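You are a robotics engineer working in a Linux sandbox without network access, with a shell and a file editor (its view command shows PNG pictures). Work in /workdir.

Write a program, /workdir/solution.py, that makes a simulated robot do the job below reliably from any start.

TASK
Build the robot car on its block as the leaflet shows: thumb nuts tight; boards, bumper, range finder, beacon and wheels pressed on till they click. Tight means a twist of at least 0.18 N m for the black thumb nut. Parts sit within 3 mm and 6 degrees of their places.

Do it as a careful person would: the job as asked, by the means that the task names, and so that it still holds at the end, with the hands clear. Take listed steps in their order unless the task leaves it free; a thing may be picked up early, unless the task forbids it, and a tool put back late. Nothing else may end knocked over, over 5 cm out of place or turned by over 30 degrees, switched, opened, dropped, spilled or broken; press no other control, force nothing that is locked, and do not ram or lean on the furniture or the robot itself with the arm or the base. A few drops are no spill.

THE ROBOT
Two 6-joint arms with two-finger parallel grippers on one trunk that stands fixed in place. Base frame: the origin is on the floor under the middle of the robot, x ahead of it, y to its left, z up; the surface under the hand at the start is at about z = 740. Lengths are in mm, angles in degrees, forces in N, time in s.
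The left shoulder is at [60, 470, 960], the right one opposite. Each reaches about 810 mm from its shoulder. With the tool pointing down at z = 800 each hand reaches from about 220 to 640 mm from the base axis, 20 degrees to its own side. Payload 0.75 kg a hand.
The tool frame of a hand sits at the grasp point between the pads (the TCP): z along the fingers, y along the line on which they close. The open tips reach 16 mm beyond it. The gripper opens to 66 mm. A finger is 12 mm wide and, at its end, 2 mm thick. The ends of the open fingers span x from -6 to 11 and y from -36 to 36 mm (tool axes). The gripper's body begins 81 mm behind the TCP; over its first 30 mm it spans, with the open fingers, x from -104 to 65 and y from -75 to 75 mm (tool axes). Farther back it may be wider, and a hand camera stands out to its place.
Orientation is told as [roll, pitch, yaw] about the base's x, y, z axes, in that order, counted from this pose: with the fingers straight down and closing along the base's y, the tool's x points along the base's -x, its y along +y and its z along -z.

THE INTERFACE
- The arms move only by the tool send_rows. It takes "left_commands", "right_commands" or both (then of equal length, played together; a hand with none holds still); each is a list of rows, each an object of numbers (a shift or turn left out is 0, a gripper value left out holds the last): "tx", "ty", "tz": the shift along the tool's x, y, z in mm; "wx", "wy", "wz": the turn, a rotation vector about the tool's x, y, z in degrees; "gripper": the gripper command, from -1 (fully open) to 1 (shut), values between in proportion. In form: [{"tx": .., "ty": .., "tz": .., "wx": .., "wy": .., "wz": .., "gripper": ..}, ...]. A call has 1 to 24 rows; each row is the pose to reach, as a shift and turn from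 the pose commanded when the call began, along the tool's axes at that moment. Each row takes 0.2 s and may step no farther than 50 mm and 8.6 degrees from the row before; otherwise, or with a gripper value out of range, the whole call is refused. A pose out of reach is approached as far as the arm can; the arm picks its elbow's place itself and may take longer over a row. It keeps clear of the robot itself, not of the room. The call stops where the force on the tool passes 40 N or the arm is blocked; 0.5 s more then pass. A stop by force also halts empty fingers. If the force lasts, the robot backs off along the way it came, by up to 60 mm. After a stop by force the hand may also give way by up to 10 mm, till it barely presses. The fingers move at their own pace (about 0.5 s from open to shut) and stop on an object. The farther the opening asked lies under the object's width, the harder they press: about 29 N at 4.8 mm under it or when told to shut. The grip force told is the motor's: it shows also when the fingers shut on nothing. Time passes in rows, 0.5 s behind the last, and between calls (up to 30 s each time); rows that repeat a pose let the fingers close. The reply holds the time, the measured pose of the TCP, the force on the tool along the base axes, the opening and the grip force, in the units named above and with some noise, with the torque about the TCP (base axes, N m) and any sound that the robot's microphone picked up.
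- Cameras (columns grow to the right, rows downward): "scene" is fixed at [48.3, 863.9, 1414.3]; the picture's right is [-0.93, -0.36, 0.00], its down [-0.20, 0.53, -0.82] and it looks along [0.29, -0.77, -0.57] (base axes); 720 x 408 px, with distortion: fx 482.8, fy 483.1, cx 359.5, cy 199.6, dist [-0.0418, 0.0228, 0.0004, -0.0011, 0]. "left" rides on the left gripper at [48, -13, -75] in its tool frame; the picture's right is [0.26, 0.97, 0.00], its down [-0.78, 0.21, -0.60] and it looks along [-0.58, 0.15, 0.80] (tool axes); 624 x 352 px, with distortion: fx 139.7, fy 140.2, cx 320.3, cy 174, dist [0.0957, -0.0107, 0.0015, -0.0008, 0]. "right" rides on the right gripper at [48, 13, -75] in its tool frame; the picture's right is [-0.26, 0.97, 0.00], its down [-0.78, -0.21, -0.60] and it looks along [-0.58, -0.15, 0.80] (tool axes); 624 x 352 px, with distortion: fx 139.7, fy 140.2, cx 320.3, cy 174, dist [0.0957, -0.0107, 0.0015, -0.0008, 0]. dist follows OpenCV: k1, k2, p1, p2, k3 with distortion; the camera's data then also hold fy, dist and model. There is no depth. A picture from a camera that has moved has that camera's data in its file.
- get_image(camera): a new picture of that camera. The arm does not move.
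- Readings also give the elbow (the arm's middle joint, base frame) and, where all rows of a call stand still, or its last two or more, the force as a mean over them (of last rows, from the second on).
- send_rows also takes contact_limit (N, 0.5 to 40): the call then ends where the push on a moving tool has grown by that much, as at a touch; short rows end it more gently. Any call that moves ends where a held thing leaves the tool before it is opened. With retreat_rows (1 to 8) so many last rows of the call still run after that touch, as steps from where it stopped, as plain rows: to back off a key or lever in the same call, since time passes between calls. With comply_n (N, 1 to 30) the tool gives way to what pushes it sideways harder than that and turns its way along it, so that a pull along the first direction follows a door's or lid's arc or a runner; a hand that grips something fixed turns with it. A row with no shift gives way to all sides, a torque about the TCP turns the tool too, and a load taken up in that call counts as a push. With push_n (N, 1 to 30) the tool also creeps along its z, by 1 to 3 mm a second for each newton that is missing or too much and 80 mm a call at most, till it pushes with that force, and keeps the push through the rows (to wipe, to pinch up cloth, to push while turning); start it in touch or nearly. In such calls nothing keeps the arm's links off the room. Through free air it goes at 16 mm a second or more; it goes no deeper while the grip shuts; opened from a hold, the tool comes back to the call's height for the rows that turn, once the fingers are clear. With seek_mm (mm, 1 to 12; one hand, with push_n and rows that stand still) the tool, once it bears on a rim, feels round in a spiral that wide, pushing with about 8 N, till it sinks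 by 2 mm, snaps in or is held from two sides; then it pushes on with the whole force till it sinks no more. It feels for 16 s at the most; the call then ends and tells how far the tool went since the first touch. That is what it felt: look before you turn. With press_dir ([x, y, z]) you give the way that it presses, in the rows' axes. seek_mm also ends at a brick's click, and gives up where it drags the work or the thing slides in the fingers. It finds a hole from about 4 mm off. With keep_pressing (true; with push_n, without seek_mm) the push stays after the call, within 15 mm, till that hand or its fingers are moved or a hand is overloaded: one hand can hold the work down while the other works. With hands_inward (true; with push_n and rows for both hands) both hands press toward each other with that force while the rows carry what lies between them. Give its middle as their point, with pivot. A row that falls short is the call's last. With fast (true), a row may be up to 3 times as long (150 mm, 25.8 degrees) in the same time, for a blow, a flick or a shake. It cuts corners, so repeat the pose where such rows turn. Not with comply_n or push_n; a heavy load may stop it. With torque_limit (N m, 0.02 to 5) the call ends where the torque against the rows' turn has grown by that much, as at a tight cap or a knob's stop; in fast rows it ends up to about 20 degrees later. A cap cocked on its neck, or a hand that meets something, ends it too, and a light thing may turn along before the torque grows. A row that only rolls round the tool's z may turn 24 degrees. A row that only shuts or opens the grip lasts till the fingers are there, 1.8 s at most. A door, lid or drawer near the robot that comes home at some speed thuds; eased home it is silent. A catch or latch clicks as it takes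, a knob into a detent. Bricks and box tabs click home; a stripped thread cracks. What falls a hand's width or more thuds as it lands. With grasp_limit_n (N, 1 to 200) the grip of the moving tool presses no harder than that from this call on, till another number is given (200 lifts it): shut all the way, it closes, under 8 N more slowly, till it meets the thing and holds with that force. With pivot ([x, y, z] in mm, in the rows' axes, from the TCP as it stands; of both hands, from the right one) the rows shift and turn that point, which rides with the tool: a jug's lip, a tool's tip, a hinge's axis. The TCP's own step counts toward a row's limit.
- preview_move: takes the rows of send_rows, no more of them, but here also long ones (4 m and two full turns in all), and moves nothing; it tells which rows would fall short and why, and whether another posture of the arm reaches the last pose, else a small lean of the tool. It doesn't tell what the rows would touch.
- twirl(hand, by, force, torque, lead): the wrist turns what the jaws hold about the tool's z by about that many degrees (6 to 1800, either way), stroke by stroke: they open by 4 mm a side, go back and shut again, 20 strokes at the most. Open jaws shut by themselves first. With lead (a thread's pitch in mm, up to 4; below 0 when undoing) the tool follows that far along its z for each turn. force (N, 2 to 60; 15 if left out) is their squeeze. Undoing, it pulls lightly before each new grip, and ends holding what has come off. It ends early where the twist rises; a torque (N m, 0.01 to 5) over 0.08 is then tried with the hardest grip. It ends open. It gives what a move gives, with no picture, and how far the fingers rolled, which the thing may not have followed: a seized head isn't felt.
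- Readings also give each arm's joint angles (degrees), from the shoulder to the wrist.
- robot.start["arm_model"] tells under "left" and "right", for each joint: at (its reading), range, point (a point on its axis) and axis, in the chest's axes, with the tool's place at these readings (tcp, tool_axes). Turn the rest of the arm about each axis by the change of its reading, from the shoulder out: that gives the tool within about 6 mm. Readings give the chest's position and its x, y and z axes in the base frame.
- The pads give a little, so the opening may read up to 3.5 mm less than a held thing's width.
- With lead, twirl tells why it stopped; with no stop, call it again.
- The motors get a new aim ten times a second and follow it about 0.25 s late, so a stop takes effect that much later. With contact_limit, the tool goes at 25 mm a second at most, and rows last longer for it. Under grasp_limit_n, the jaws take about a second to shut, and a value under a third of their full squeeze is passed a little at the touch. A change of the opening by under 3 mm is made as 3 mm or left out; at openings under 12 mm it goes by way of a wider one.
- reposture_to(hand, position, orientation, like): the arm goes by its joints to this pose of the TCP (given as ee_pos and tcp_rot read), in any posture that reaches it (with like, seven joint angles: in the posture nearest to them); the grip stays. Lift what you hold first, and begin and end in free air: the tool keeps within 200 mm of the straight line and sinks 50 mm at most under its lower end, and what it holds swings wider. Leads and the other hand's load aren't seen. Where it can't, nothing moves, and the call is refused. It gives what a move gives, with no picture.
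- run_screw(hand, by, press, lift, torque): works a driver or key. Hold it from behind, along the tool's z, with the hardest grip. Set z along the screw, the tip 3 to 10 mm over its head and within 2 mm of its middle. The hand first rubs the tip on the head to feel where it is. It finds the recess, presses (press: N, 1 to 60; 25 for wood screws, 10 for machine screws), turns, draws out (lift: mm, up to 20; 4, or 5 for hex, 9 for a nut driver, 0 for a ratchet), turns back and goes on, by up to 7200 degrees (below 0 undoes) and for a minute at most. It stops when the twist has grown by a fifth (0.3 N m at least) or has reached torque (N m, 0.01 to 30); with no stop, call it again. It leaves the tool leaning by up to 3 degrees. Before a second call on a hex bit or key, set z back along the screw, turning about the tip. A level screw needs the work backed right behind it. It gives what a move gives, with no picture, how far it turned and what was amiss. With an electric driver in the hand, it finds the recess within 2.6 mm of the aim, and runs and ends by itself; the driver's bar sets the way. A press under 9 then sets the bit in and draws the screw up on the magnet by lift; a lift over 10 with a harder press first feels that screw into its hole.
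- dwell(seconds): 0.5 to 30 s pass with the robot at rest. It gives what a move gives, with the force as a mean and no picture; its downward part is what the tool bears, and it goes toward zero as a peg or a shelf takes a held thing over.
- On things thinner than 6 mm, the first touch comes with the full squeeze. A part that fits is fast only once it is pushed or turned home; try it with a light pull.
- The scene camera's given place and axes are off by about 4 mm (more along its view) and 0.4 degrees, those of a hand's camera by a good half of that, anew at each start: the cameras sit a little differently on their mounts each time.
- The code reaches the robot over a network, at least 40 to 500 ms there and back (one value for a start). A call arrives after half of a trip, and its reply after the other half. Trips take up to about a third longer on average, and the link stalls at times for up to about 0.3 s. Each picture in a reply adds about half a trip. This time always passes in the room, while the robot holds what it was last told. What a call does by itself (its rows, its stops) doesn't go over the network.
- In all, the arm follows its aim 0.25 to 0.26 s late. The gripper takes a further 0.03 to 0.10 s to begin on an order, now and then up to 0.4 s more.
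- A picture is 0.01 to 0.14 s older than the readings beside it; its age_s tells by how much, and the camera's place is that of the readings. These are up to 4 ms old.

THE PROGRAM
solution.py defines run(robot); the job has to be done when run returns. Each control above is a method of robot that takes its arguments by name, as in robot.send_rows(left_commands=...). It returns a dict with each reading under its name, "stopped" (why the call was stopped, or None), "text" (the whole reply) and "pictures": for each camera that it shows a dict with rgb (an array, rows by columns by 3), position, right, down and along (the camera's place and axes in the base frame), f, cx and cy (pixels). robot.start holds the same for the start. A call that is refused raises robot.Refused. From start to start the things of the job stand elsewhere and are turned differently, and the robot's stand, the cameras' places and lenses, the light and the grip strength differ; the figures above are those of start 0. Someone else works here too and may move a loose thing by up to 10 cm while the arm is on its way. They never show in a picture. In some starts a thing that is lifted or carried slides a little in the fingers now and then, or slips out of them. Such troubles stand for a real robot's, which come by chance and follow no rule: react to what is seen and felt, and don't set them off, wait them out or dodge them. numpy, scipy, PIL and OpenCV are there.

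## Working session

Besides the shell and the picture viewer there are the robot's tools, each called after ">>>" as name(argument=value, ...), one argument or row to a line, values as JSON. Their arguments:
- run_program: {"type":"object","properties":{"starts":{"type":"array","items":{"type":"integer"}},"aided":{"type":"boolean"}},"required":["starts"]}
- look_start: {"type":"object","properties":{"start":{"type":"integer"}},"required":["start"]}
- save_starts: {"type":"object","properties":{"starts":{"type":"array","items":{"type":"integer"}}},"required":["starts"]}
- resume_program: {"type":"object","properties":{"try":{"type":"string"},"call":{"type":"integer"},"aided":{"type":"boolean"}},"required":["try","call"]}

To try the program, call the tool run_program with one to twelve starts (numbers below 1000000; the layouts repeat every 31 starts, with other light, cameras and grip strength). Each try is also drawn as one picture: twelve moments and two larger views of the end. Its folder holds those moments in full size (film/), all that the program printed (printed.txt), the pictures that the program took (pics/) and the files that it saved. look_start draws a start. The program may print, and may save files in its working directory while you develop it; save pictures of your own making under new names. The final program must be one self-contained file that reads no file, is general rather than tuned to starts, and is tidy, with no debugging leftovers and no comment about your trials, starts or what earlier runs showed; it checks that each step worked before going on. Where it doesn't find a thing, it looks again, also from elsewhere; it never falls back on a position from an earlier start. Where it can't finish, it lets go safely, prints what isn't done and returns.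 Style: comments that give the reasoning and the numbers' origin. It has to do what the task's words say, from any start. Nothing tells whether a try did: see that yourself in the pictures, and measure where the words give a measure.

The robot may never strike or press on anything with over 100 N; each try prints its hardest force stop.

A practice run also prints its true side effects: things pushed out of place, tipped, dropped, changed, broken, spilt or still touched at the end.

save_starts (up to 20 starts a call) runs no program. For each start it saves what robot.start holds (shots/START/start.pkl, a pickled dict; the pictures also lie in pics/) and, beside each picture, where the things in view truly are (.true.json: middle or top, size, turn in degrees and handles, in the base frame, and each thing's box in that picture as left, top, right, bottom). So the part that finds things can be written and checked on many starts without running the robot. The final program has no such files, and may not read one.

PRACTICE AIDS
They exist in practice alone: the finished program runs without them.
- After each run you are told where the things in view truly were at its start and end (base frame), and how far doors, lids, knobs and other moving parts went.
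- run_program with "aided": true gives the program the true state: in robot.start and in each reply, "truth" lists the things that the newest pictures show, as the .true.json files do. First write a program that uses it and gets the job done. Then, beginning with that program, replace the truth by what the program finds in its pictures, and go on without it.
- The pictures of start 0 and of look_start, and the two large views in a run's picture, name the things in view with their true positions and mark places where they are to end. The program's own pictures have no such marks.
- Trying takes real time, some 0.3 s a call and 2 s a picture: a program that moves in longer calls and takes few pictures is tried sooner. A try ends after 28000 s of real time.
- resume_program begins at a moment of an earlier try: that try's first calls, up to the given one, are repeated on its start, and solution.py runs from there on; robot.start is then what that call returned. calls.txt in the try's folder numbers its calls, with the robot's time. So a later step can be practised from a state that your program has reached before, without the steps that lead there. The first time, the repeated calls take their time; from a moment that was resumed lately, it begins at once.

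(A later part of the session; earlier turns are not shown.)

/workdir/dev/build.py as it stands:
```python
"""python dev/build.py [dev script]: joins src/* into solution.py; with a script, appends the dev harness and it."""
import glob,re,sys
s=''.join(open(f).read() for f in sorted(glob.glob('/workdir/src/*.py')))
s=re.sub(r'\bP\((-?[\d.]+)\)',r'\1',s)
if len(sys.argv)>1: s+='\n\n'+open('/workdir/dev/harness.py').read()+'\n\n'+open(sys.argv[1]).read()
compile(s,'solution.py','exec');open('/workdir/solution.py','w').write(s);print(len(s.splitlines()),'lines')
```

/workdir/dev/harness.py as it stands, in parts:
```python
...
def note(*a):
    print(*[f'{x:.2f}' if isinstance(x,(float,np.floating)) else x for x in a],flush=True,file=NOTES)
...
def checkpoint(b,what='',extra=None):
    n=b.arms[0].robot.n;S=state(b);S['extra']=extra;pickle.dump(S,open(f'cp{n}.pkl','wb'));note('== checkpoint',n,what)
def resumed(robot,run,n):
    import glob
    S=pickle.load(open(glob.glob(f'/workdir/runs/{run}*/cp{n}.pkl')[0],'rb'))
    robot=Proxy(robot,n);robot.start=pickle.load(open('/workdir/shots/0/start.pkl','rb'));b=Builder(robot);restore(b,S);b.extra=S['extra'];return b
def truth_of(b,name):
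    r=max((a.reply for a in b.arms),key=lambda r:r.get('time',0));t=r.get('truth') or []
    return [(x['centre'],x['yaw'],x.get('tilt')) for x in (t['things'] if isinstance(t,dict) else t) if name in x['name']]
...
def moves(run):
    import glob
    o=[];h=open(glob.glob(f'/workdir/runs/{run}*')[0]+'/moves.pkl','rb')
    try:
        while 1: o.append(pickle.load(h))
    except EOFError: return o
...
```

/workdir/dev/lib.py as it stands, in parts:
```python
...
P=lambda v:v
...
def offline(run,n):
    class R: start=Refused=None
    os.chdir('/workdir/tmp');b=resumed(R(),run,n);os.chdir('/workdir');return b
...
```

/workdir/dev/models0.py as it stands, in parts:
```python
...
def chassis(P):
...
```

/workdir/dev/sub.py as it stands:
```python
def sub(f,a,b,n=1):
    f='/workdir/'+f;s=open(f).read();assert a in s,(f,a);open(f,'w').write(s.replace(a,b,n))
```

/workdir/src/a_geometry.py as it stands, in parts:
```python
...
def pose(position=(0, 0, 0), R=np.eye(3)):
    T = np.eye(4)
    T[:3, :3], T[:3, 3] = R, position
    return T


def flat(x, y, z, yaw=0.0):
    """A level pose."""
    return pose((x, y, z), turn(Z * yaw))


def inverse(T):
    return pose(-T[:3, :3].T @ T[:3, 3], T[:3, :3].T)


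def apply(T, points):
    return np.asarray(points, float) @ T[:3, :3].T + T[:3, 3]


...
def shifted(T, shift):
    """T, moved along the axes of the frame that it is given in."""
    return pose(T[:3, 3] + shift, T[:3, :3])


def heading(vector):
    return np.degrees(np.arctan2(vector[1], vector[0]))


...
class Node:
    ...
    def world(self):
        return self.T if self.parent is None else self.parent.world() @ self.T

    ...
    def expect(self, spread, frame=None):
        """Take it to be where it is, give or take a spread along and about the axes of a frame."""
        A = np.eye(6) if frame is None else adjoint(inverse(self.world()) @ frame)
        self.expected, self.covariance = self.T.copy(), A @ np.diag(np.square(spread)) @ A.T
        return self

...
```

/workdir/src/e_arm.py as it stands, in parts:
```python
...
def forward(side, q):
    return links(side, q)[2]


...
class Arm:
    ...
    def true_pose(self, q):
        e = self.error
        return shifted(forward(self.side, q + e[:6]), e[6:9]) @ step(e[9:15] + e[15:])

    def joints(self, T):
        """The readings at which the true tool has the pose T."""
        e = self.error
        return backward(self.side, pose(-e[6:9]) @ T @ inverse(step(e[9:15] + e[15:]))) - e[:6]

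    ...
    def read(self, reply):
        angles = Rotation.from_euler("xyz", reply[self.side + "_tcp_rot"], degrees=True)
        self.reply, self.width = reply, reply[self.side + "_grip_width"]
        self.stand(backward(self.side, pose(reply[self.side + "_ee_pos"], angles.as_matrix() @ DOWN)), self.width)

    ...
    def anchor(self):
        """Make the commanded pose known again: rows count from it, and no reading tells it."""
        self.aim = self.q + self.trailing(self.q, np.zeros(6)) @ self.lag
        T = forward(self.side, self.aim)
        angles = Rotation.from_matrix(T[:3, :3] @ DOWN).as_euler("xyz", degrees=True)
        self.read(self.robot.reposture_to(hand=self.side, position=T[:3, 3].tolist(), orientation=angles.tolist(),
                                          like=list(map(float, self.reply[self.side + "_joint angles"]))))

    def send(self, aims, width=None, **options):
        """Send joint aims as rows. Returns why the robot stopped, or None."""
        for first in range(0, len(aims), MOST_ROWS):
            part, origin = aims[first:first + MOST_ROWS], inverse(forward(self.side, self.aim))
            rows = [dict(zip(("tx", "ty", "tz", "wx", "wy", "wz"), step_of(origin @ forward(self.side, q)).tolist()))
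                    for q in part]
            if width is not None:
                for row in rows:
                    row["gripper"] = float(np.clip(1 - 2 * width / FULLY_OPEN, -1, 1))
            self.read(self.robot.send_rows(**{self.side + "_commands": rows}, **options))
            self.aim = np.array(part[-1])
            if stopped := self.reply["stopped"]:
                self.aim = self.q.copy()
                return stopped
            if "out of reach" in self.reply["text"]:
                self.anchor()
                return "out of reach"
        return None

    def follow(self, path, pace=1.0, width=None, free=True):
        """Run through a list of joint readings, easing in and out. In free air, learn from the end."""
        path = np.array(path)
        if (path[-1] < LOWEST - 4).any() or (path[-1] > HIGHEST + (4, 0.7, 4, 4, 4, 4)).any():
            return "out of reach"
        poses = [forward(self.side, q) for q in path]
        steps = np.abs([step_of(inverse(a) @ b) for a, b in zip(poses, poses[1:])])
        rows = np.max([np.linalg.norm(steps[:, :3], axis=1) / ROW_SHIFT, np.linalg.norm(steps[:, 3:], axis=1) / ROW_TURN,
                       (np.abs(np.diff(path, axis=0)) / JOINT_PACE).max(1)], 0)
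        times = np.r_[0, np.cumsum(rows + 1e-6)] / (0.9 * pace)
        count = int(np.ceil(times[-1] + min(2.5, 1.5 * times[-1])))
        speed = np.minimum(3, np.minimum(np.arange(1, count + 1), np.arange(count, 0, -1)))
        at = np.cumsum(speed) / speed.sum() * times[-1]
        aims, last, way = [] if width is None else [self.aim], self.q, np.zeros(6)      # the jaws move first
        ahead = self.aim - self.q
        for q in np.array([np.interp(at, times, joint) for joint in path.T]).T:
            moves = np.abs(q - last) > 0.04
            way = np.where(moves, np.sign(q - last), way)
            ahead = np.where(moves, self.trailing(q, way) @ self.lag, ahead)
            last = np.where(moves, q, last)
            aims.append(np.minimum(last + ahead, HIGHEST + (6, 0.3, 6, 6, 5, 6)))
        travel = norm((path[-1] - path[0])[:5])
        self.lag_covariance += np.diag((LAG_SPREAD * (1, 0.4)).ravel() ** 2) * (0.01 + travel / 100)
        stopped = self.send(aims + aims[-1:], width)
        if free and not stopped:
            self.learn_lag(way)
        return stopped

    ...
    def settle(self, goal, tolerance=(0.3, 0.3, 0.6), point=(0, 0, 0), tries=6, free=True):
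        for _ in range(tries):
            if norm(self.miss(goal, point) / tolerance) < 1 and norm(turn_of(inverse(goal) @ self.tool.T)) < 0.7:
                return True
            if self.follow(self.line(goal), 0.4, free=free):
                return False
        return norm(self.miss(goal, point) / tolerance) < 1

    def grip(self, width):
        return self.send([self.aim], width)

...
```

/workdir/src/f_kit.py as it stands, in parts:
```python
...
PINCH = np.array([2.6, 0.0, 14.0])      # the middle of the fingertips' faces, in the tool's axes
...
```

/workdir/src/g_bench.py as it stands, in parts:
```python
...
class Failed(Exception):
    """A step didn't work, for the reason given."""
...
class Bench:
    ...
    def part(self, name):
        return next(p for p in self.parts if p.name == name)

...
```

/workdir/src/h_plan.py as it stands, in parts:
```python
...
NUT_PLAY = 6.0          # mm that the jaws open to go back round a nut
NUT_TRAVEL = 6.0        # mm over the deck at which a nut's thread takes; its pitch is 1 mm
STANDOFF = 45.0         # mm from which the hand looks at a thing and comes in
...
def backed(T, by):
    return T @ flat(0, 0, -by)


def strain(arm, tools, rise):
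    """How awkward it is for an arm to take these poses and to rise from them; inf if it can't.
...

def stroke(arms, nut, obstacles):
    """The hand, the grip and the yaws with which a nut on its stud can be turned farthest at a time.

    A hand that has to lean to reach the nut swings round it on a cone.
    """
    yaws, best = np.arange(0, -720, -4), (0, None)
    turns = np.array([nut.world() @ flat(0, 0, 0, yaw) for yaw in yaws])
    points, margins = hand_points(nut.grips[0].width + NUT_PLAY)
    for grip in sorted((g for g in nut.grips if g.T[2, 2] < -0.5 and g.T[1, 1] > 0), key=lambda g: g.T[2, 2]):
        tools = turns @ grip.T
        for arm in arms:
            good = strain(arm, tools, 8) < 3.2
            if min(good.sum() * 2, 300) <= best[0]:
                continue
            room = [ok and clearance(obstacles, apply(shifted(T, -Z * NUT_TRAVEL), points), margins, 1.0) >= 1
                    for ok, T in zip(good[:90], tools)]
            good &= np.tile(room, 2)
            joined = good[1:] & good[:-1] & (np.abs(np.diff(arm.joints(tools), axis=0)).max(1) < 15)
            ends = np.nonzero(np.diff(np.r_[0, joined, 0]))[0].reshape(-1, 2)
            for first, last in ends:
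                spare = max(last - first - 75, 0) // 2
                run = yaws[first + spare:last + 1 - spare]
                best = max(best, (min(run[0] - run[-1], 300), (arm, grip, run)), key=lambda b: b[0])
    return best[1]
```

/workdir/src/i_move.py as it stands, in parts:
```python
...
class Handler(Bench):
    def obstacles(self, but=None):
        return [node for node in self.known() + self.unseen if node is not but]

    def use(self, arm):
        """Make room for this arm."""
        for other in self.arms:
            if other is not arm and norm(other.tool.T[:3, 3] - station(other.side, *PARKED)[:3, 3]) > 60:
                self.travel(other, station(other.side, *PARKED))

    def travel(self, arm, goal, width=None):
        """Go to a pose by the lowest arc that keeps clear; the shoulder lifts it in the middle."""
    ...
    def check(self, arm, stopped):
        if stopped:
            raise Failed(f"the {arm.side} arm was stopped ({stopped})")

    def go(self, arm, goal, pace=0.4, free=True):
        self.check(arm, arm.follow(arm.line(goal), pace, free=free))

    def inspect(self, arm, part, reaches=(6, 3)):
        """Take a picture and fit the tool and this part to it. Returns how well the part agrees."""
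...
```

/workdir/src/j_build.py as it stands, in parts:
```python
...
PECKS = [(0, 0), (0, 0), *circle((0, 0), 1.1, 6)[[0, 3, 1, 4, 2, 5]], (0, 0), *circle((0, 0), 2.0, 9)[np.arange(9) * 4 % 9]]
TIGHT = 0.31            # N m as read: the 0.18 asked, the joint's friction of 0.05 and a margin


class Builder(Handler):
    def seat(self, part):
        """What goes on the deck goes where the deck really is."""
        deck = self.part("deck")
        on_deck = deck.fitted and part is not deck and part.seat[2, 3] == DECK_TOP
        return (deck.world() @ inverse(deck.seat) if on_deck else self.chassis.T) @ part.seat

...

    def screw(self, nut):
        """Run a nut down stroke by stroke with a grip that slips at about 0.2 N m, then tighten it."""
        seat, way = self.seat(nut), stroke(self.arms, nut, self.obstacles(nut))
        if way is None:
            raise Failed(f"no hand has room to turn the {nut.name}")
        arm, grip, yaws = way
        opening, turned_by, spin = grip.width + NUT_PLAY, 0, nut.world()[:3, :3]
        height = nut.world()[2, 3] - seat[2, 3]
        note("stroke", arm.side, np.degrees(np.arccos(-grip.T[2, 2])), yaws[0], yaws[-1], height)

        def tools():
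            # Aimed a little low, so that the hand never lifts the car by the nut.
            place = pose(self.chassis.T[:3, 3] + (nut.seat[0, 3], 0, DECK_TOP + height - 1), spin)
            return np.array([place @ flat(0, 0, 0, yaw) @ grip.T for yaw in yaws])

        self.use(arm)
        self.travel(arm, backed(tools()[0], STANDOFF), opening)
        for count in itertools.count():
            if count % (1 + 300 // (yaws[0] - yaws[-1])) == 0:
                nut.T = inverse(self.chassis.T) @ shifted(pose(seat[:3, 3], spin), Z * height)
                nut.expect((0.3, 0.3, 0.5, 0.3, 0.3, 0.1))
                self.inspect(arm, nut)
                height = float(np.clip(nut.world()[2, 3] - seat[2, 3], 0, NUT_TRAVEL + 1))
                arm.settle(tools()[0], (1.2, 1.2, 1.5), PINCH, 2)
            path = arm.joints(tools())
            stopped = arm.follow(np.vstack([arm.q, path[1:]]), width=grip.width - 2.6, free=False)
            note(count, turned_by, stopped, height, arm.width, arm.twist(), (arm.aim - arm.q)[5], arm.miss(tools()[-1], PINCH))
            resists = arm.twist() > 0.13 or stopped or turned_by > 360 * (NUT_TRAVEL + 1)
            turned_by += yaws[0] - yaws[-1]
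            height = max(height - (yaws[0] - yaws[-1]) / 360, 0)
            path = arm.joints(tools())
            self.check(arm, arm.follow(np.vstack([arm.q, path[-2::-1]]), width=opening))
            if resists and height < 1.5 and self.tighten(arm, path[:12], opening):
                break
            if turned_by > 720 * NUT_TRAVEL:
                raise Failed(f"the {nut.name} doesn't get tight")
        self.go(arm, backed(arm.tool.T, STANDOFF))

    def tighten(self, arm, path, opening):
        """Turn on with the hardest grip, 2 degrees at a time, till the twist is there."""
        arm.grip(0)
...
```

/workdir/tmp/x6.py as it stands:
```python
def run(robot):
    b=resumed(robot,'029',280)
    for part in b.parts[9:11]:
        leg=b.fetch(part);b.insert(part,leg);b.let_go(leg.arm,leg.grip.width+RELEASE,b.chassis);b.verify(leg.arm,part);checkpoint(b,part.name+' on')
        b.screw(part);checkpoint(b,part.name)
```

```bash
cd /workdir
python - <<'E'
exec(open('dev/lib.py').read())
M=[m for m in moves('034') if m['n']>396]
k=0
for m in M:
    d=m['aims'][-1]-m['a0']
    if d[5]>30:
        k+=1
        if k%6==0 or k>50: print('S',k,m['n'],np.array(m['M']),np.array(m['F']),(m['aims'][-1]-m['q']),m['q'][5].round(1))
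    elif 1<d[5]<5 and len(m['aims'])<6 and m['n']>500: print('  t',m['n'],np.array(m['M']),np.array(m['F']),(m['aims'][-1]-m['q']),m['q'][5].round(1))
E
```

```text
S 6 409 [0.44 0.05 0.07] [ 15.2 -16.1  -6.3] [-0.02 -2.52 -0.04  0.06 -0.18 -0.56] -18.8
S 12 423 [0.41 0.05 0.07] [ 16.2 -16.6  -5.6] [-0.02 -2.54  0.1   0.3  -0.21 -0.84] -18.4
S 18 436 [0.39 0.05 0.05] [ 14.5 -15.   -6.5] [ 0.   -2.58  0.49  0.53 -0.69 -0.83] -18.3
S 24 448 [0.4  0.06 0.05] [ 16.4 -16.6  -6.2] [ 0.1  -2.55  0.32 -0.18 -0.41 -0.05] -19.5
S 30 462 [0.32 0.07 0.06] [ 16.8 -16.1  -7.3] [ 0.06 -2.58  0.33 -0.   -0.22 -0.18] -19.4
S 36 476 [ 0.26 -0.02  0.04] [ 17.1 -15.8  -6.4] [ 0.12 -2.68  0.76 -0.22 -0.67 -0.04] -19.6
S 42 490 [0.32 0.07 0.07] [ 16.8 -17.5  -7.4] [ 0.04 -2.8   0.74  0.52 -0.75 -0.93] -18.8
S 48 502 [0.25 0.03 0.07] [ 18.3 -18.3  -8.9] [-0.03 -2.68  0.43  0.78 -0.32 -1.17] -18.5
S 51 509 [0.44 0.05 0.08] [ 15.3 -16.4  -6.9] [ 0.13 -2.8   0.7  -0.15 -0.88 -0.33] -19.5
S 52 511 [0.32 0.11 0.07] [ 15.1 -15.3  -6. ] [ 0.08 -2.74  0.57  0.39 -0.7  -0.6 ] -19.3
S 53 513 [ 0.15 -0.1   0.13] [ 15.  -14.4  -7.9] [ 0.1  -2.64  0.47 -0.13 -0.39  0.31] -20.2
S 54 515 [0.23 0.27 0.21] [ 16.  -15.7  -5.8] [ 0.1  -2.63  0.27  0.03 -0.32  0.21] -20.1
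  t 518 [0.12 0.27 0.27] [ 21.2 -24.7  -5.4] [ 0.06 -3.02  0.56  0.31 -0.48  0.01] -70.2
  t 520 [0.34 0.03 0.25] [ 19.3 -22.2  -6.7] [-0.04 -3.03  0.83  0.68 -0.62 -0.45] -67.6
  t 521 [0.44 0.02 0.29] [ 18.2 -22.7  -7.1] [ 0.03 -2.98  0.71  0.44 -0.57 -0.2 ] -66.6
  t 522 [0.35 0.08 0.27] [ 17.5 -20.3  -6.7] [ 0.02 -2.94  0.66  0.49 -0.53 -0.37] -65.0
  t 523 [0.35 0.05 0.24] [ 16.7 -20.   -6.2] [ 0.03 -2.99  0.79  0.45 -0.61 -0.23] -63.6
  t 524 [0.34 0.05 0.23] [ 16.3 -18.4  -5.6] [ 0.03 -2.95  0.69  0.45 -0.57 -0.2 ] -61.9
  t 525 [ 0.14 -0.04  0.23] [ 16.3 -18.9  -8.1] [-0.02 -2.88  0.67  0.6  -0.62  0.04] -60.3
  t 526 [0.36 0.   0.25] [ 17.3 -19.4  -6.6] [-0.01 -2.85  0.56  0.48 -0.44 -0.33] -57.8
  t 527 [0.27 0.04 0.29] [ 16.2 -19.   -7.6] [ 0.06 -2.89  0.63  0.15 -0.61  0.38] -56.4
  t 528 [ 0.23 -0.02  0.24] [ 14.6 -17.   -8.9] [-0.02 -2.7   0.27  0.13 -0.21  0.6 ] -54.1
  t 529 [0.18 0.25 0.35] [ 17.  -18.5  -6.5] [ 0.04 -2.8   0.42  0.06 -0.32  0.42] -51.4
  t 530 [0.23 0.18 0.3 ] [ 16.9 -18.7  -6.6] [ 0.06 -2.82  0.54  0.13 -0.55  0.26] -48.2
  t 531 [0.27 0.11 0.2 ] [ 14.7 -16.5  -6.7] [ 0.17 -2.98  0.92  0.02 -1.03  0.32] -45.3
  t 532 [0.35 0.14 0.17] [ 15.7 -17.6  -7.2] [ 0.08 -2.73  0.27 -0.38 -0.11  0.7 ] -42.1
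  t 533 [0.23 0.07 0.24] [ 17.5 -18.3  -7.9] [ 0.14 -2.92  0.77 -0.03 -0.76  0.36] -38.2
  t 534 [0.24 0.08 0.18] [ 16.9 -17.   -6.9] [ 0.07 -2.8   0.56  0.11 -0.56  0.09] -33.8
  t 535 [ 0.12 -0.09  0.15] [ 15.3 -14.6  -9.4] [ 0.13 -2.76  0.46 -0.32 -0.51  0.69] -30.2
  t 536 [0.21 0.05 0.11] [ 18.3 -18.4  -9. ] [ 0.12 -2.78  0.63 -0.19 -0.71  0.71] -25.4
  t 537 [0.35 0.14 0.17] [ 16.5 -16.8  -6.2] [ 0.   -2.69  0.39  0.47 -0.35 -0.1 ] -19.8
S 55 541 [0.29 0.05 0.2 ] [ 15.6 -15.5  -6.5] [ 0.23 -2.62  0.36 -0.5  -0.6   1.13] -20.9
S 56 543 [0.36 0.07 0.15] [ 14.1 -14.9  -5.5] [ 0.29 -2.59  0.26 -0.88 -0.43  1.  ] -20.7
S 57 546 [0.37 0.09 0.16] [ 14.6 -14.5  -5.6] [ 0.23 -2.7   0.42 -0.45 -0.62  0.63] -20.2
S 58 548 [0.32 0.08 0.16] [ 15.1 -15.   -5.7] [ 0.18 -2.59  0.32 -0.48 -0.45  0.61] -20.3
S 59 550 [0.41 0.06 0.19] [ 16.2 -15.5  -7.2] [ 0.15 -2.75  0.59  0.19 -0.95  0.04] -19.7
S 60 552 [0.25 0.21 0.19] [ 13.7 -13.4  -5. ] [ 0.21 -2.44  0.19 -0.38 -0.54  0.6 ] -20.2
S 61 554 [0.29 0.06 0.16] [ 14.  -15.   -6.6] [ 0.27 -2.72  0.54 -0.69 -0.66  1.3 ] -20.9
S 62 556 [0.34 0.08 0.16] [ 15.1 -15.5  -7.3] [ 0.17 -2.8   0.33 -0.33 -0.4   0.59] -20.2
S 63 558 [0.33 0.05 0.16] [ 15.1 -16.1  -7.4] [ 0.23 -2.72  0.44 -0.57 -0.47  0.9 ] -20.5
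S 64 560 [ 0.16 -0.05  0.12] [  8.5 -10.6  -7. ] [ 0.2  -2.6   0.44 -0.05 -0.85  0.4 ] -20.1
S 65 563 [0.39 0.05 0.19] [ 15.8 -16.1  -5.3] [ 0.11 -2.63  0.39  0.09 -0.35  0.2 ] -19.8
  t 566 [0.19 0.26 0.44] [ 20.1 -24.8  -5.6] [ 0.07 -3.39  1.41  0.58 -0.95  0.02] -70.1
  t 568 [ 0.36 -0.09  0.44] [ 18.5 -23.1  -6.4] [ 0.01 -3.31  1.4   0.61 -0.97  0.24] -68.2
  t 569 [ 0.13 -0.2   0.29] [ 12.9 -16.3  -7. ] [ 0.01 -3.11  1.02  0.36 -0.74  1.08] -67.8
  t 570 [0.2  0.25 0.5 ] [ 17.8 -21.2  -5.2] [ 0.03 -3.03  0.89  0.39 -0.7   0.98] -66.2
```

```bash
cd /workdir && grep -c heard runs/034_start0/log.txt; awk '/^####/{n=$2} /left_grip_width/{w=$2} /left_grip_force/{if((n>=511&&n<=543)||n>=563) printf "%s:%s/%s ",n,w,$2}' runs/034_start0/log.txt; echo; python - <<'E'
exec(open('dev/lib.py').read())
b=offline('034',573);a=b.arms[1];seat=b.seat(b.part('rear nut'))
for m in moves('034'):
    if m['n'] in (514,515,516,517,518,522,526,529,532,536,564,565,566,568,570):
        T=a.true_pose(m['q']);print(m['n'],apply(T,PINCH)-seat[:3,3],round(heading(T[:3,1]),1),T[2,1].round(3))
E
ls runs/034_start0/ov05*
```

```text
0
511:25.2/13.9 512:31.2/0.0 513:24.8/13.3 514:30.8/0.1 515:24.6/10.6 516:31.6/0.1 517:24.8/28.8 518:24.8/29.2 519:24.8/29.6 520:24.8/28.4 521:24.6/29.1 522:24.6/28.7 523:24.6/28.9 524:24.6/28.5 525:24.6/29.0 526:24.6/28.7 527:24.6/29.0 528:24.6/29.1 529:24.6/29.1 530:24.4/28.8 531:24.4/29.2 532:24.4/29.4 533:24.4/29.7 534:24.4/28.9 535:24.4/28.5 536:24.4/29.0 537:24.4/29.5 538:24.4/29.0 539:31.4/0.1 540:31.4/0.1 541:24.6/12.6 542:31.6/0.2 543:25.2/15.0 563:25.2/13.9 564:31.2/0.1 565:24.4/28.9 566:24.4/28.5 567:24.4/28.7 568:24.4/29.3 569:24.4/29.0 570:24.4/28.7 571:24.4/28.4 572:31.6/0.1 573:31.6/0.1 
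514 [ 0.79 -0.25  9.34] 98.6 -0.005
515 [-0.63  0.01  8.85] 59.0 -0.008
516 [0.5  0.23 8.85] 98.8 -0.003
517 [ 0.93 -0.01  9.1 ] 99.2 -0.004
518 [0.83 0.02 9.18] 97.0 -0.003
522 [ 0.45 -0.2   9.23] 88.9 -0.005
526 [0.42 0.01 9.05] 80.9 -0.007
529 [0.44 0.06 9.1 ] 75.2 -0.011
532 [ 0.33 -0.12  8.99] 69.1 -0.009
536 [-0.01  0.06  9.1 ] 61.4 -0.009
564 [ 0.87 -0.73  9.31] 98.7 -0.002
565 [ 0.98 -0.74  9.31] 98.8 -0.003
566 [ 0.91 -0.59  9.54] 97.3 -0.007
568 [ 0.92 -0.44  9.52] 93.6 -0.013
570 [ 0.52 -0.18  9.72] 89.9 -0.02
runs/034_start0/ov0504.jpg
runs/034_start0/ov0545.jpg
runs/034_start0/ov0562.jpg
```

```bash
cd /workdir && python - <<'E'
exec(open('/workdir/dev/sub.py').read())
s=open('src/e_arm.py').read()
a=s.index("    def grip(self, width):")
s=s[:a]+'''    def grip(self, width, **options):
        return self.send([self.aim], width, **options)
'''
open('src/e_arm.py','w').write(s)
sub('src/j_build.py','''TIGHT = 0.31            # N m as read: the 0.18 asked, the joint's friction of 0.05 and a margin
''','''TIGHT = 0.18            # N m, from the task
NUT_SQUEEZE = 27.0      # N; the jaws then slip at about 0.35 N m, like a torque wrench
''')
s=open('src/j_build.py').read()
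a=s.index("    def screw(self")
s=s[:a]+'''    def screw(self, nut):
        """Run a nut down stroke by stroke till it is tight.

        The torque that is read holds the joints' friction, which depends on the posture. So every
        stroke ends in the same posture, and what counts is the rise over the free strokes.
        """
        way = stroke(self.arms, nut, self.obstacles(nut))
        if way is None:
            raise Failed(f"no hand has room to turn the {nut.name}")
        arm, grip, yaws = way
        opening, seat = grip.width + NUT_PLAY, pose(apply(self.chassis.T, nut.seat[:3, 3]), nut.world()[:3, :3])
        height, twists, turned_by, seen_at = nut.world()[2, 3] - seat[2, 3], [], 0, -360
        note("stroke", arm.side, np.degrees(np.arccos(-grip.T[2, 2])), yaws[0], yaws[-1], height)

        def tools(span=360):
            """Aimed 1 mm low, so that the hand never lifts the car by the nut."""
            return np.array([seat @ flat(0, 0, height - 1, yaw) @ grip.T for yaw in yaws if yaw <= yaws[-1] + span])

        self.use(arm)
        self.travel(arm, backed(tools()[0], STANDOFF), opening)
        arm.grip(opening, grasp_limit_n=NUT_SQUEEZE)
        span, rises = yaws[0] - yaws[-1], np.zeros(1)
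        while turned_by < 720 * NUT_TRAVEL:
            if turned_by > seen_at + 280:
                nut.T = inverse(self.chassis.T) @ shifted(seat, Z * height)
                nut.expect((0.3, 0.3, 0.5, 0.3, 0.3, 0.1))
                self.inspect(arm, nut)
                height, seen_at = np.clip(nut.world()[2, 3] - seat[2, 3], 0, NUT_TRAVEL + 1), turned_by
                arm.settle(tools(span)[0], (1.2, 1.2, 1.5), PINCH, 2)
            stopped = arm.follow(np.vstack([arm.q, arm.joints(tools(span)[1:])]), width=0, free=False)
            twists.append(arm.reply[arm.side + "_wrist_torque"][2])
            rises = np.array(twists) - np.median(twists[:1 + len(twists) // 3])
            note(turned_by, stopped, height, arm.width, twists[-1], rises[-1], arm.reply[arm.side + "_grip_force"])
            turned_by, height = turned_by + span, max(height - span / 360, 0)
            if rises[-1] > 1.4 * TIGHT or (rises > TIGHT / 2).sum() > 7:
                break
            span = min(yaws[0] - yaws[-1], max(40, int((height - 0.6) * 90) * 4))
            self.check(arm, arm.follow(np.vstack([arm.q, arm.joints(tools(span)[-2::-1])]), width=opening))
        arm.follow([arm.aim, arm.q], 0.5, free=False)
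        arm.grip(opening, grasp_limit_n=200)
        self.go(arm, backed(arm.tool.T, STANDOFF))
        if rises.max() < TIGHT or height > 1.5:
            raise Failed(f"the {nut.name} didn't get tight")
'''
open('src/j_build.py','w').write(s)
E
python dev/build.py tmp/x6.py
```

```text
1861 lines
```

>>> resume_program(
  try="029_start0",
  call=280,
)

```text
start 0: the program ran to its end; ended at 1386 s after 265 calls; force stops 0; side effects: none; picture: runs/035_start0/film.png
truly, at the start (base frame, mm): drive motor middle [639.0, 153.0, 751.0], turned 177.0 degrees; drive motor middle [642.0, -96.0, 751.0], turned 15.0 degrees; motor clamp middle [462.0, 391.0, 749.0], turned 33.0 degrees; cell pack middle [495.0, 210.0, 755.0], turned -124.0 degrees; short spacer middle [257.0, 252.0, 746.0], turned 70.0 degrees; long spacer middle [313.0, 29.0, 760.0], turned 120.0 degrees; car deck middle [513.0, -357.0, 771.0], turned -94.0 degrees; purple battery middle [457.0, 310.0, 763.0], turned -150.0 degrees; kit wheel middle [622.0, 246.0, 773.0], turned 86.0 degrees; kit wheel middle [579.0, -195.0, 773.0], turned 79.0 degrees; driver board middle [492.0, 471.0, 755.0], turned -84.0 degrees; bumper middle [604.0, 332.0, 750.0], turned 68.0 degrees; black thumb nut middle [251.0, -74.0, 747.0], turned -42.0 degrees; black thumb nut middle [498.0, -39.0, 747.0], turned 72.0 degrees; kit breadboard middle [478.0, -126.0, 745.0], turned -87.0 degrees; controller board middle [468.0, -232.0, 750.0], turned -30.0 degrees
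truly, at the end (base frame, mm): drive motor middle [569.0, 96.0, 795.0], turned 18.0 degrees; drive motor middle [569.0, 5.0, 795.0], turned 164.0 degrees; motor clamp middle [586.0, 50.0, 809.0], turned -89.0 degrees; cell pack middle [516.0, 51.0, 799.0], turned 90.0 degrees; long spacer middle [437.0, 50.0, 804.0], turned 128.0 degrees; car deck middle [511.0, 51.0, 834.0], turned -90.0 degrees; purple battery middle [457.0, 310.0, 763.0], turned -150.0 degrees; kit wheel middle [622.0, 246.0, 773.0], turned 86.0 degrees; kit wheel middle [579.0, -195.0, 773.0], turned 79.0 degrees; driver board middle [471.0, 50.0, 799.0], turned -90.0 degrees; bumper middle [408.0, 51.0, 794.0], turned -91.0 degrees; black thumb nut middle [587.0, 50.0, 834.0], turned -61.0 degrees; black thumb nut middle [437.0, 51.0, 835.0], turned 34.0 degrees; kit breadboard middle [478.0, -126.0, 745.0], turned -87.0 degrees; controller board middle [468.0, -232.0, 750.0], turned -30.0 degrees; range finder middle [261.0, -158.0, 749.0], turned 88.0 degrees
```

```bash
cd /workdir && cut -c1-130 runs/035_start0/notes.txt | grep -v ' see ' | awk 'NR<34 || NR>72'; grep heard runs/035_start0/log.txt
```

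```text
leg front nut right 4.66 True lean [24, 24] [ 0.  0. 10.]
gripping front nut [ 0.94 -0.5  -0.4 ]
width 24.80 25.40
peck [0 0] [ 0.57 -0.15  8.26]
seated [-1.51  1.09  6.2   0.3   0.38  0.4 ]
placed front nut 0.76 [   1.      0.79    5.44    0.49   -0.27 -107.81]
== checkpoint 298 front nut on
stroke left 0.00 -148 -452 5.69
0 None 5.66 24.80 0.00 0.00 28.80
304 None 4.72 24.40 0.01 0.01 28.40
608 None 3.76 24.40 0.02 0.01 29.00
912 None 2.93 24.40 0.02 0.01 29.00
1216 None 2.06 24.40 0.02 0.01 29.30
1520 None 1.26 24.80 0.04 0.03 29.10
1740 None 0.65 24.60 0.07 0.06 28.90
1780 None 0.54 24.40 0.01 0.00 29.30
1820 None 0.89 24.80 0.09 0.07 29.40
1860 None 0.78 24.80 0.06 0.04 29.30
1920 None 0.61 24.60 0.00 -0.01 29.10
1960 None 0.50 24.40 -0.01 -0.03 28.80
2000 None 0.39 24.80 0.06 0.04 29.20
2040 None 0.28 24.60 0.02 0.00 28.30
2080 None 0.17 24.40 0.00 -0.02 28.40
2120 None 0.19 24.80 0.12 0.10 28.80
2160 None 0.08 24.80 0.25 0.23 29.30
2200 None 0 24.80 0.28 0.26 28.50
== checkpoint 373 front nut
leg rear nut left 5.39 True lean [36, 36] [ 0.  0. 10.]
gripping rear nut [ 0.22 -0.09 -0.6 ]
width 24.80 25.40
peck [0 0] [-0.33 -0.08  6.05]
seated [-1.2   0.17  5.74 -0.1   0.46  0.03]
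placed rear nut 0.69 [  1.26  -0.14   5.68  -0.56   0.88 156.21]
1332 None 1.68 24.40 0.12 0.02 29.10
1368 None 1.58 24.60 0.10 0.01 29.00
1404 None 1.48 24.80 0.04 -0.06 28.50
1440 None 1.32 24.80 0.11 0.01 29.00
1476 None 1.22 24.40 0.11 0.02 29.60
1512 None 1.12 24.40 0.09 0.00 28.60
1548 None 1.02 24.60 0.10 0.01 29.10
1584 None 0.92 24.80 0.12 0.03 28.90
1620 None 0.82 24.80 0.09 0.00 28.80
1656 None 0.72 24.40 0.10 0.01 28.90
1692 None 0.62 24.40 0.11 0.02 29.30
1728 None 0.54 24.60 0.13 0.04 29.10
1764 None 0.44 24.80 0.16 0.07 28.60
1800 None 0.34 24.60 0.09 0.00 28.70
1836 None 0.24 24.40 0.07 -0.02 29.30
1872 None 0.14 24.40 0.13 0.04 28.60
1908 None 0.04 24.60 0.08 -0.01 28.90
1944 None 0 24.80 -0.10 -0.19 28.60
1980 None 0 24.80 0.08 -0.01 29.50
2016 None 0.00 24.40 0.15 0.05 29.00
2052 None 0 24.40 0.13 0.04 29.10
2088 None 0 24.60 0.17 0.08 29.10
2124 None 0 24.80 0.18 0.09 29.40
2160 None 0 24.80 0.23 0.14 29.10
2196 None 0 24.40 0.26 0.17 28.90
2232 None 0 24.40 0.22 0.12 29.50
2268 None 0 24.40 0.23 0.14 28.90
2304 None 0.00 24.40 0.27 0.18 29.20
2340 None 0 24.40 0.21 0.11 28.80
2376 None 0 24.40 0.21 0.11 28.90
2412 None 0 24.40 0.31 0.21 29.10
== checkpoint 545 rear nut
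```

```bash
cd /workdir && grep checkpoint runs/035_start0/notes.txt; grep -n '^1836\|^1872\|^1908\|^1944\|^1980' -B1 runs/035_start0/notes.txt | cut -c1-60 | grep see; python - <<'E'
exec(open('/workdir/dev/sub.py').read())
sub('src/e_arm.py','def follow(self, path, pace=1.0, width=None, free=True):','def follow(self, path, pace=1.0, width=None, free=True, **options):')
sub('src/e_arm.py','stopped = self.send(aims + aims[-1:], width)','stopped = self.send(aims + aims[-1:], width, **options)')
sub('src/j_build.py','''        arm.grip(opening, grasp_limit_n=NUT_SQUEEZE)
''','')
sub('src/j_build.py','''width=0, free=False)
''','''1.0 if height > 0.6 else 0.33, 0, False, torque_limit=0.27)
''')
sub('src/j_build.py','''arm.reply[arm.side + "_grip_force"])
''','''arm.reply[arm.side + "_grip_force"])
            if height < .3:
                r=arm.robot.get_image(camera=arm.side);arm.reply=dict(arm.reply,truth=r.get('truth'));note('    ',truth_of(self,'nut'))
                if not hasattr(self,'told'): self.told=1;note([x for x in r['truth'] if 'nut' in x['name']])
''')
sub('src/j_build.py','''rises[-1] > 1.4 * TIGHT or (rises > TIGHT / 2).sum() > 7''','turned_by > 2450')
sub('src/j_build.py','''opening, grasp_limit_n=200''','opening')
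E
cat > tmp/x6.py <<'E'
def run(robot):
    import glob
    n=int(sorted(glob.glob('/workdir/runs/035*/cp39*.pkl'))[0][-7:-4])
    b=resumed(robot,'035',n);part=b.parts[10]
    b.screw(part);checkpoint(b,part.name)
E
python dev/build.py tmp/x6.py
```

```text
== checkpoint 298 front nut on
== checkpoint 373 front nut
== checkpoint 391 rear nut on
== checkpoint 545 rear nut
1863 lines
```

>>> resume_program(
  try="035_start0",
  call=391,
  aided=true,
)

```text
start 0: the program crashed; ended at 1570 s after 173 calls; force stops 0; side effects: none; picture: runs/036_start0/film.png
truly, at the start (base frame, mm): drive motor middle [639.0, 153.0, 751.0], turned 177.0 degrees; drive motor middle [642.0, -96.0, 751.0], turned 15.0 degrees; motor clamp middle [462.0, 391.0, 749.0], turned 33.0 degrees; cell pack middle [495.0, 210.0, 755.0], turned -124.0 degrees; short spacer middle [257.0, 252.0, 746.0], turned 70.0 degrees; long spacer middle [313.0, 29.0, 760.0], turned 120.0 degrees; car deck middle [513.0, -357.0, 771.0], turned -94.0 degrees; purple battery middle [457.0, 310.0, 763.0], turned -150.0 degrees; kit wheel middle [622.0, 246.0, 773.0], turned 86.0 degrees; kit wheel middle [579.0, -195.0, 773.0], turned 79.0 degrees; driver board middle [492.0, 471.0, 755.0], turned -84.0 degrees; bumper middle [604.0, 332.0, 750.0], turned 68.0 degrees; black thumb nut middle [251.0, -74.0, 747.0], turned -42.0 degrees; black thumb nut middle [498.0, -39.0, 747.0], turned 72.0 degrees; kit breadboard middle [478.0, -126.0, 745.0], turned -87.0 degrees; controller board middle [468.0, -232.0, 750.0], turned -30.0 degrees
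truly, at the end (base frame, mm): drive motor middle [569.0, 95.0, 795.0], turned 24.0 degrees; drive motor middle [570.0, 5.0, 795.0], turned 168.0 degrees; motor clamp middle [587.0, 50.0, 809.0], turned -89.0 degrees; cell pack middle [517.0, 49.0, 799.0], turned 90.0 degrees; long spacer middle [438.0, 49.0, 804.0], turned 128.0 degrees; car deck middle [512.0, 50.0, 834.0], turned -90.0 degrees; purple battery middle [457.0, 310.0, 763.0], turned -150.0 degrees; kit wheel middle [622.0, 246.0, 773.0], turned 86.0 degrees; kit wheel middle [579.0, -195.0, 773.0], turned 79.0 degrees; driver board middle [471.0, 49.0, 799.0], turned -90.0 degrees; bumper middle [408.0, 50.0, 794.0], turned -91.0 degrees; black thumb nut middle [587.0, 49.0, 834.0], turned -25.0 degrees; black thumb nut middle [437.0, 49.0, 835.0], turned 35.0 degrees; kit breadboard middle [478.0, -126.0, 745.0], turned -87.0 degrees; controller board middle [468.0, -232.0, 750.0], turned -30.0 degrees; range finder middle [261.0, -158.0, 749.0], turned 88.0 degrees
Traceback (most recent call last):
  File "solution.py", line 1863, in run
    b.screw(part);checkpoint(b,part.name)
    ~~~~~~~^^^^^^
  File "solution.py", line 1777, in screw
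    raise Failed(f"the {nut.name} didn't get tight")
<run_path>.Failed: the rear nut didn't get tight
```

```bash
cd /workdir && grep -v ' see ' runs/036_start0/notes.txt | sed 's/stopped in row \([0-9]*\) (left hand): the torque grew.*measured one/TORQUE\1/; s/(\[437[^)]*),//' > tmp/n.txt; head -50 tmp/n.txt | grep -c TORQUE; tail -n +52 tmp/n.txt | cut -c1-400 | paste - - ; grep heard runs/036_start0/log.txt
```

```text
0
1800 None 0.46 24.60 0.08 -0.03 29.50	1836 None 0.36 24.40 0.14 0.04 28.70
1872 None 0.26 24.40 0.04 -0.07 29.10	     [([587.0, 50.0, 835.0], -61.0, 0), ([437.0, 51.0, 835.0], 35.0, 0)]
[{'name': 'black thumb nut', 'centre': [587.0, 50.0, 835.0], 'size': [25.0, 25.0, 15.0], 'yaw': -61.0, 'tilt': 0, 'foot_top_z': [828.0, 843.0]}, {'name': 'black thumb nut', 'centre': [437.0, 51.0, 835.0], 'size': [25.0, 25.0, 15.0], 'yaw': 35.0, 'tilt': 0, 'foot_top_z': [828.0, 843.0]}]	1908 None 0.16 24.60 0.17 0.06 29.00
     [([587.0, 50.0, 835.0], -96.0, 0), ([437.0, 51.0, 835.0], 35.0, 0)]	1944 None 0.06 24.80 0.14 0.03 28.50
     [([587.0, 50.0, 835.0], -131.0, 0), ([437.0, 50.0, 835.0], 35.0, 0)]	1980 None 0 24.80 0.12 0.01 28.70
     [([587.0, 50.0, 835.0], -167.0, 0), ([437.0, 50.0, 835.0], 35.0, 0)]	2016 None 0.00 24.40 0.12 0.01 29.40
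     [([588.0, 49.0, 835.0], 156.0, 0), ([438.0, 50.0, 835.0], 35.0, 0)]	2052 None 0 24.40 0.13 0.02 29.30
     [([588.0, 50.0, 835.0], 121.0, 0), ([438.0, 50.0, 835.0], 35.0, 0)]	2088 None 0 24.40 0.15 0.04 29.10
     [([587.0, 50.0, 835.0], 87.0, 0), ([438.0, 50.0, 835.0], 35.0, 0)]	2124 None 0 24.80 0.15 0.04 29.00
     [([588.0, 50.0, 835.0], 53.0, 0), ([438.0, 50.0, 835.0], 35.0, 0)]	2160 None 0 24.80 0.15 0.04 28.50
     [([587.0, 50.0, 835.0], 18.0, 0), ([437.0, 50.0, 835.0], 35.0, 0)]	2196 None 0 24.80 0.24 0.13 28.90
     [([588.0, 50.0, 834.0], -17.0, 0), ([438.0, 50.0, 835.0], 35.0, 0)]	2232 TORQUE9 0 24.40 -0.24 -0.35 28.60
     [([587.0, 50.0, 835.0], -25.0, 0), ([437.0, 50.0, 835.0], 35.0, 0)]	2268 None 0 0.00 0.08 -0.03 19.80
     [([587.0, 49.0, 834.0], -25.0, 0), ([437.0, 50.0, 835.0], 35.0, 0)]	2304 None 0.00 0.00 0.06 -0.05 22.60
     [([587.0, 49.0, 834.0], -25.0, 0), ([437.0, 49.0, 835.0], 35.0, 0)]	2340 None 0 0.00 0.06 -0.05 22.10
     [([587.0, 49.0, 834.0], -25.0, 0), ([437.0, 49.0, 835.0], 35.0, 0)]	2376 None 0 0.00 0.10 -0.01 22.40
     [([587.0, 49.0, 834.0], -25.0, 0), ([437.0, 49.0, 835.0], 35.0, 0)]	2412 None 0 0.00 0.03 -0.08 22.90
     [([587.0, 49.0, 834.0], -25.0, 0), ([437.0, 49.0, 835.0], 35.0, 0)]	2448 None 0 0.00 0.10 -0.01 22.80
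     [([587.0, 49.0, 834.0], -25.0, 0), ([437.0, 49.0, 835.0], 35.0, 0)]	
```

```bash
cd /workdir && python - <<'E'
exec(open('dev/lib.py').read())
M=moves('036');k=[i for i,m in enumerate(M) if m['stopped']][0]
for m in M[k-2:k+6]: print(m['n'],bool(m['stopped']),'aim',m['aims'][-1],'q',m['q'],forward('left',m['q'])[:3,3],m['F'])
E
cat > tmp/x6.py <<'E'
def run(robot):
    b=resumed(robot,'035',545);nut=b.parts[10]
    arm,grip,yaws=stroke(b.arms,nut,b.obstacles(nut));seat=pose(apply(b.chassis.T,nut.seat[:3,3]),nut.world()[:3,:3])
    def tools(z,st=2): return np.array([seat@flat(0,0,z,y)@grip.T for y in np.arange(yaws[0],yaws[-1]-.1,-st)])
    b.travel(arm,backed(tools(-1)[0],20),31.4);b.inspect(arm,b.part('deck'))
    def yaw():
        r=arm.robot.get_image(camera=arm.side);return [x['yaw'] for x in r['truth'] if 'nut' in x['name']]
    for z,w in ((-1,31.4),(-1,0),(-3,0),(-1,0)):
        arm.settle(tools(z)[0],(1,1,1),PINCH,3);arm.grip(w);P=arm.joints(tools(z));o=[];W=[];y0=yaw()
        for p,q in zip(P,P[1:]):
            st=arm.follow([p,q],.3,free=False);o.append(arm.reply['left_wrist_torque'][2]);W.append(arm.width)
            if st: note(st);return
        note(z,w,y0,yaw(),np.array(o),np.array(W))
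        arm.follow(np.vstack([arm.q,P[-2::-1]]),width=31.4)
E
python dev/build.py tmp/x6.py
```

```text
536 False aim [-42.63  45.31  66.16  24.2   24.52 -28.98] q [-42.69  47.63  66.16  23.68  25.24 -29.17] [575.8  40.8 853. ] [10.9, -14.4, -5.0]
538 False aim [-50.1   60.53  38.98  43.36  58.69 -71.61] q [-49.85  60.78  40.32  43.18  58.47 -71.31] [577.1  37.7 854.8] [-15.9, 18.3, 2.2]
539 True aim [-42.62  45.27  66.15  24.15  24.42 -29.  ] q [-48.57  55.35  50.9   42.3   48.38 -66.46] [575.4  37.8 854.5] [-14.2, 16.8, 0.7]
541 False aim [-50.09  60.49  38.97  43.3   58.59 -71.62] q [-50.    60.18  39.05  43.55  58.34 -71.99] [580.2  32.3 870.9] [-16.0, 20.0, 2.1]
542 False aim [-42.62  45.27  66.15  24.15  24.42 -29.  ] q [-42.88  46.84  65.53  25.19  24.54 -30.33] [579.7  35.6 869. ] [13.4, -14.0, -4.6]
544 False aim [-50.09  60.49  38.97  43.3   58.59 -71.62] q [-49.97  60.43  38.51  43.3   58.58 -71.4 ] [580.6  32.  870.9] [-13.7, 18.7, 1.2]
546 False aim [-49.88  60.59  39.4   43.15  58.3  -71.27] q [-50.03  60.6   38.51  43.43  58.28 -71.61] [580.5  30.8 869.4] [-3.1, 4.1, 2.7]
547 False aim [-49.84  60.59  39.41  43.15  58.67 -71.27] q [-50.01  60.6   38.66  43.42  58.62 -71.61] [580.   32.5 868.1] [5.0, -5.5, 1.1]
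1872 lines
```

>>> resume_program(
  try="035_start0",
  call=545,
  aided=true,
)

```text
start 0: the program crashed; ended at 1386 s after 0 calls; force stops 0; side effects: none; picture: runs/037_start0/film.png
truly, at the start (base frame, mm): drive motor middle [639.0, 153.0, 751.0], turned 177.0 degrees; drive motor middle [642.0, -96.0, 751.0], turned 15.0 degrees; motor clamp middle [462.0, 391.0, 749.0], turned 33.0 degrees; cell pack middle [495.0, 210.0, 755.0], turned -124.0 degrees; short spacer middle [257.0, 252.0, 746.0], turned 70.0 degrees; long spacer middle [313.0, 29.0, 760.0], turned 120.0 degrees; car deck middle [513.0, -357.0, 771.0], turned -94.0 degrees; purple battery middle [457.0, 310.0, 763.0], turned -150.0 degrees; kit wheel middle [622.0, 246.0, 773.0], turned 86.0 degrees; kit wheel middle [579.0, -195.0, 773.0], turned 79.0 degrees; driver board middle [492.0, 471.0, 755.0], turned -84.0 degrees; bumper middle [604.0, 332.0, 750.0], turned 68.0 degrees; black thumb nut middle [251.0, -74.0, 747.0], turned -42.0 degrees; black thumb nut middle [498.0, -39.0, 747.0], turned 72.0 degrees; kit breadboard middle [478.0, -126.0, 745.0], turned -87.0 degrees; controller board middle [468.0, -232.0, 750.0], turned -30.0 degrees
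truly, at the end (base frame, mm): drive motor middle [569.0, 96.0, 795.0], turned 18.0 degrees; drive motor middle [569.0, 5.0, 795.0], turned 164.0 degrees; motor clamp middle [586.0, 50.0, 809.0], turned -89.0 degrees; cell pack middle [516.0, 51.0, 799.0], turned 90.0 degrees; long spacer middle [437.0, 50.0, 804.0], turned 128.0 degrees; car deck middle [511.0, 51.0, 834.0], turned -90.0 degrees; purple battery middle [457.0, 310.0, 763.0], turned -150.0 degrees; kit wheel middle [622.0, 246.0, 773.0], turned 86.0 degrees; kit wheel middle [579.0, -195.0, 773.0], turned 79.0 degrees; driver board middle [471.0, 50.0, 799.0], turned -90.0 degrees; bumper middle [408.0, 51.0, 794.0], turned -91.0 degrees; black thumb nut middle [587.0, 50.0, 834.0], turned -61.0 degrees; black thumb nut middle [437.0, 51.0, 835.0], turned 34.0 degrees; kit breadboard middle [478.0, -126.0, 745.0], turned -87.0 degrees; controller board middle [468.0, -232.0, 750.0], turned -30.0 degrees; range finder middle [261.0, -158.0, 749.0], turned 88.0 degrees
Traceback (most recent call last):
  File "solution.py", line 1861, in run
    arm,grip,yaws=stroke(b.arms,nut,b.obstacles(nut));seat=pose(apply(b.chassis.T,nut.seat[:3,3]),nut.world()[:3,:3])
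    ^^^^^^^^^^^^^
TypeError: cannot unpack non-iterable NoneType object
```

```bash
cd /workdir && cat runs/037_start0/notes.txt
```

```text
(no output)
```

```bash
cd /workdir && python - <<'E'
exec(open('/workdir/dev/sub.py').read())
sub('src/h_plan.py','def stroke(arms, nut, obstacles):','def stroke(arms, nut, seat, obstacles):')
sub('src/h_plan.py','nut.world() @ flat(0, 0, 0, yaw) for','seat @ flat(0, 0, 0, yaw) for')
sub('src/h_plan.py','strain(arm, tools, 8) < 3.2','strain(arm, tools, NUT_TRAVEL + 6) < 3.2')
sub('src/h_plan.py','apply(shifted(T, -Z * NUT_TRAVEL), points)','apply(T, points)')
sub('src/j_build.py','''        way = stroke(self.arms, nut, self.obstacles(nut))
''','''        seat = self.chassis.T @ nut.seat
        way = stroke(self.arms, nut, seat, self.obstacles(nut))
''')
sub('src/j_build.py','''        opening, seat = grip.width + NUT_PLAY, pose(apply(self.chassis.T, nut.seat[:3, 3]), nut.world()[:3, :3])
''','''        opening = grip.width + NUT_PLAY
''')
sub('src/e_arm.py','''            if stopped := self.reply["stopped"]:
                self.aim = self.q.copy()
                return stopped
            if "out of reach" in self.reply["text"]:
                self.anchor()
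                return "out of reach"
''','''            if stopped := self.reply["stopped"] or ("out of reach" if "out of reach" in self.reply["text"] else None):
                self.anchor()
                return stopped
''')
sub('tmp/x6.py',"arm,grip,yaws=stroke(b.arms,nut,b.obstacles(nut));seat=pose(apply(b.chassis.T,nut.seat[:3,3]),nut.world()[:3,:3])","seat=b.chassis.T@nut.seat;arm,grip,yaws=stroke(b.arms,nut,seat,b.obstacles(nut))")
E
python dev/build.py tmp/x6.py
```

```text
1870 lines
```

>>> resume_program(
  try="035_start0",
  call=545,
  aided=true,
)

```text
start 0: the program ran to its end; ended at 1567 s after 102 calls; force stops 0; side effects: none; picture: runs/038_start0/film.png
truly, at the start (base frame, mm): drive motor middle [639.0, 153.0, 751.0], turned 177.0 degrees; drive motor middle [642.0, -96.0, 751.0], turned 15.0 degrees; motor clamp middle [462.0, 391.0, 749.0], turned 33.0 degrees; cell pack middle [495.0, 210.0, 755.0], turned -124.0 degrees; short spacer middle [257.0, 252.0, 746.0], turned 70.0 degrees; long spacer middle [313.0, 29.0, 760.0], turned 120.0 degrees; car deck middle [513.0, -357.0, 771.0], turned -94.0 degrees; purple battery middle [457.0, 310.0, 763.0], turned -150.0 degrees; kit wheel middle [622.0, 246.0, 773.0], turned 86.0 degrees; kit wheel middle [579.0, -195.0, 773.0], turned 79.0 degrees; driver board middle [492.0, 471.0, 755.0], turned -84.0 degrees; bumper middle [604.0, 332.0, 750.0], turned 68.0 degrees; black thumb nut middle [251.0, -74.0, 747.0], turned -42.0 degrees; black thumb nut middle [498.0, -39.0, 747.0], turned 72.0 degrees; kit breadboard middle [478.0, -126.0, 745.0], turned -87.0 degrees; controller board middle [468.0, -232.0, 750.0], turned -30.0 degrees
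truly, at the end (base frame, mm): drive motor middle [570.0, 96.0, 795.0], turned 19.0 degrees; drive motor middle [570.0, 5.0, 795.0], turned 163.0 degrees; motor clamp middle [587.0, 50.0, 809.0], turned -89.0 degrees; cell pack middle [518.0, 51.0, 799.0], turned 90.0 degrees; long spacer middle [438.0, 50.0, 804.0], turned 128.0 degrees; car deck middle [512.0, 51.0, 834.0], turned -90.0 degrees; purple battery middle [457.0, 310.0, 763.0], turned -150.0 degrees; kit wheel middle [622.0, 246.0, 773.0], turned 86.0 degrees; kit wheel middle [579.0, -195.0, 773.0], turned 79.0 degrees; driver board middle [472.0, 50.0, 799.0], turned -90.0 degrees; bumper middle [409.0, 51.0, 794.0], turned -91.0 degrees; black thumb nut middle [588.0, 50.0, 834.0], turned -61.0 degrees; black thumb nut middle [438.0, 51.0, 835.0], turned 34.0 degrees; kit breadboard middle [478.0, -126.0, 745.0], turned -87.0 degrees; controller board middle [468.0, -232.0, 750.0], turned -30.0 degrees; range finder middle [261.0, -158.0, 749.0], turned 88.0 degrees
```

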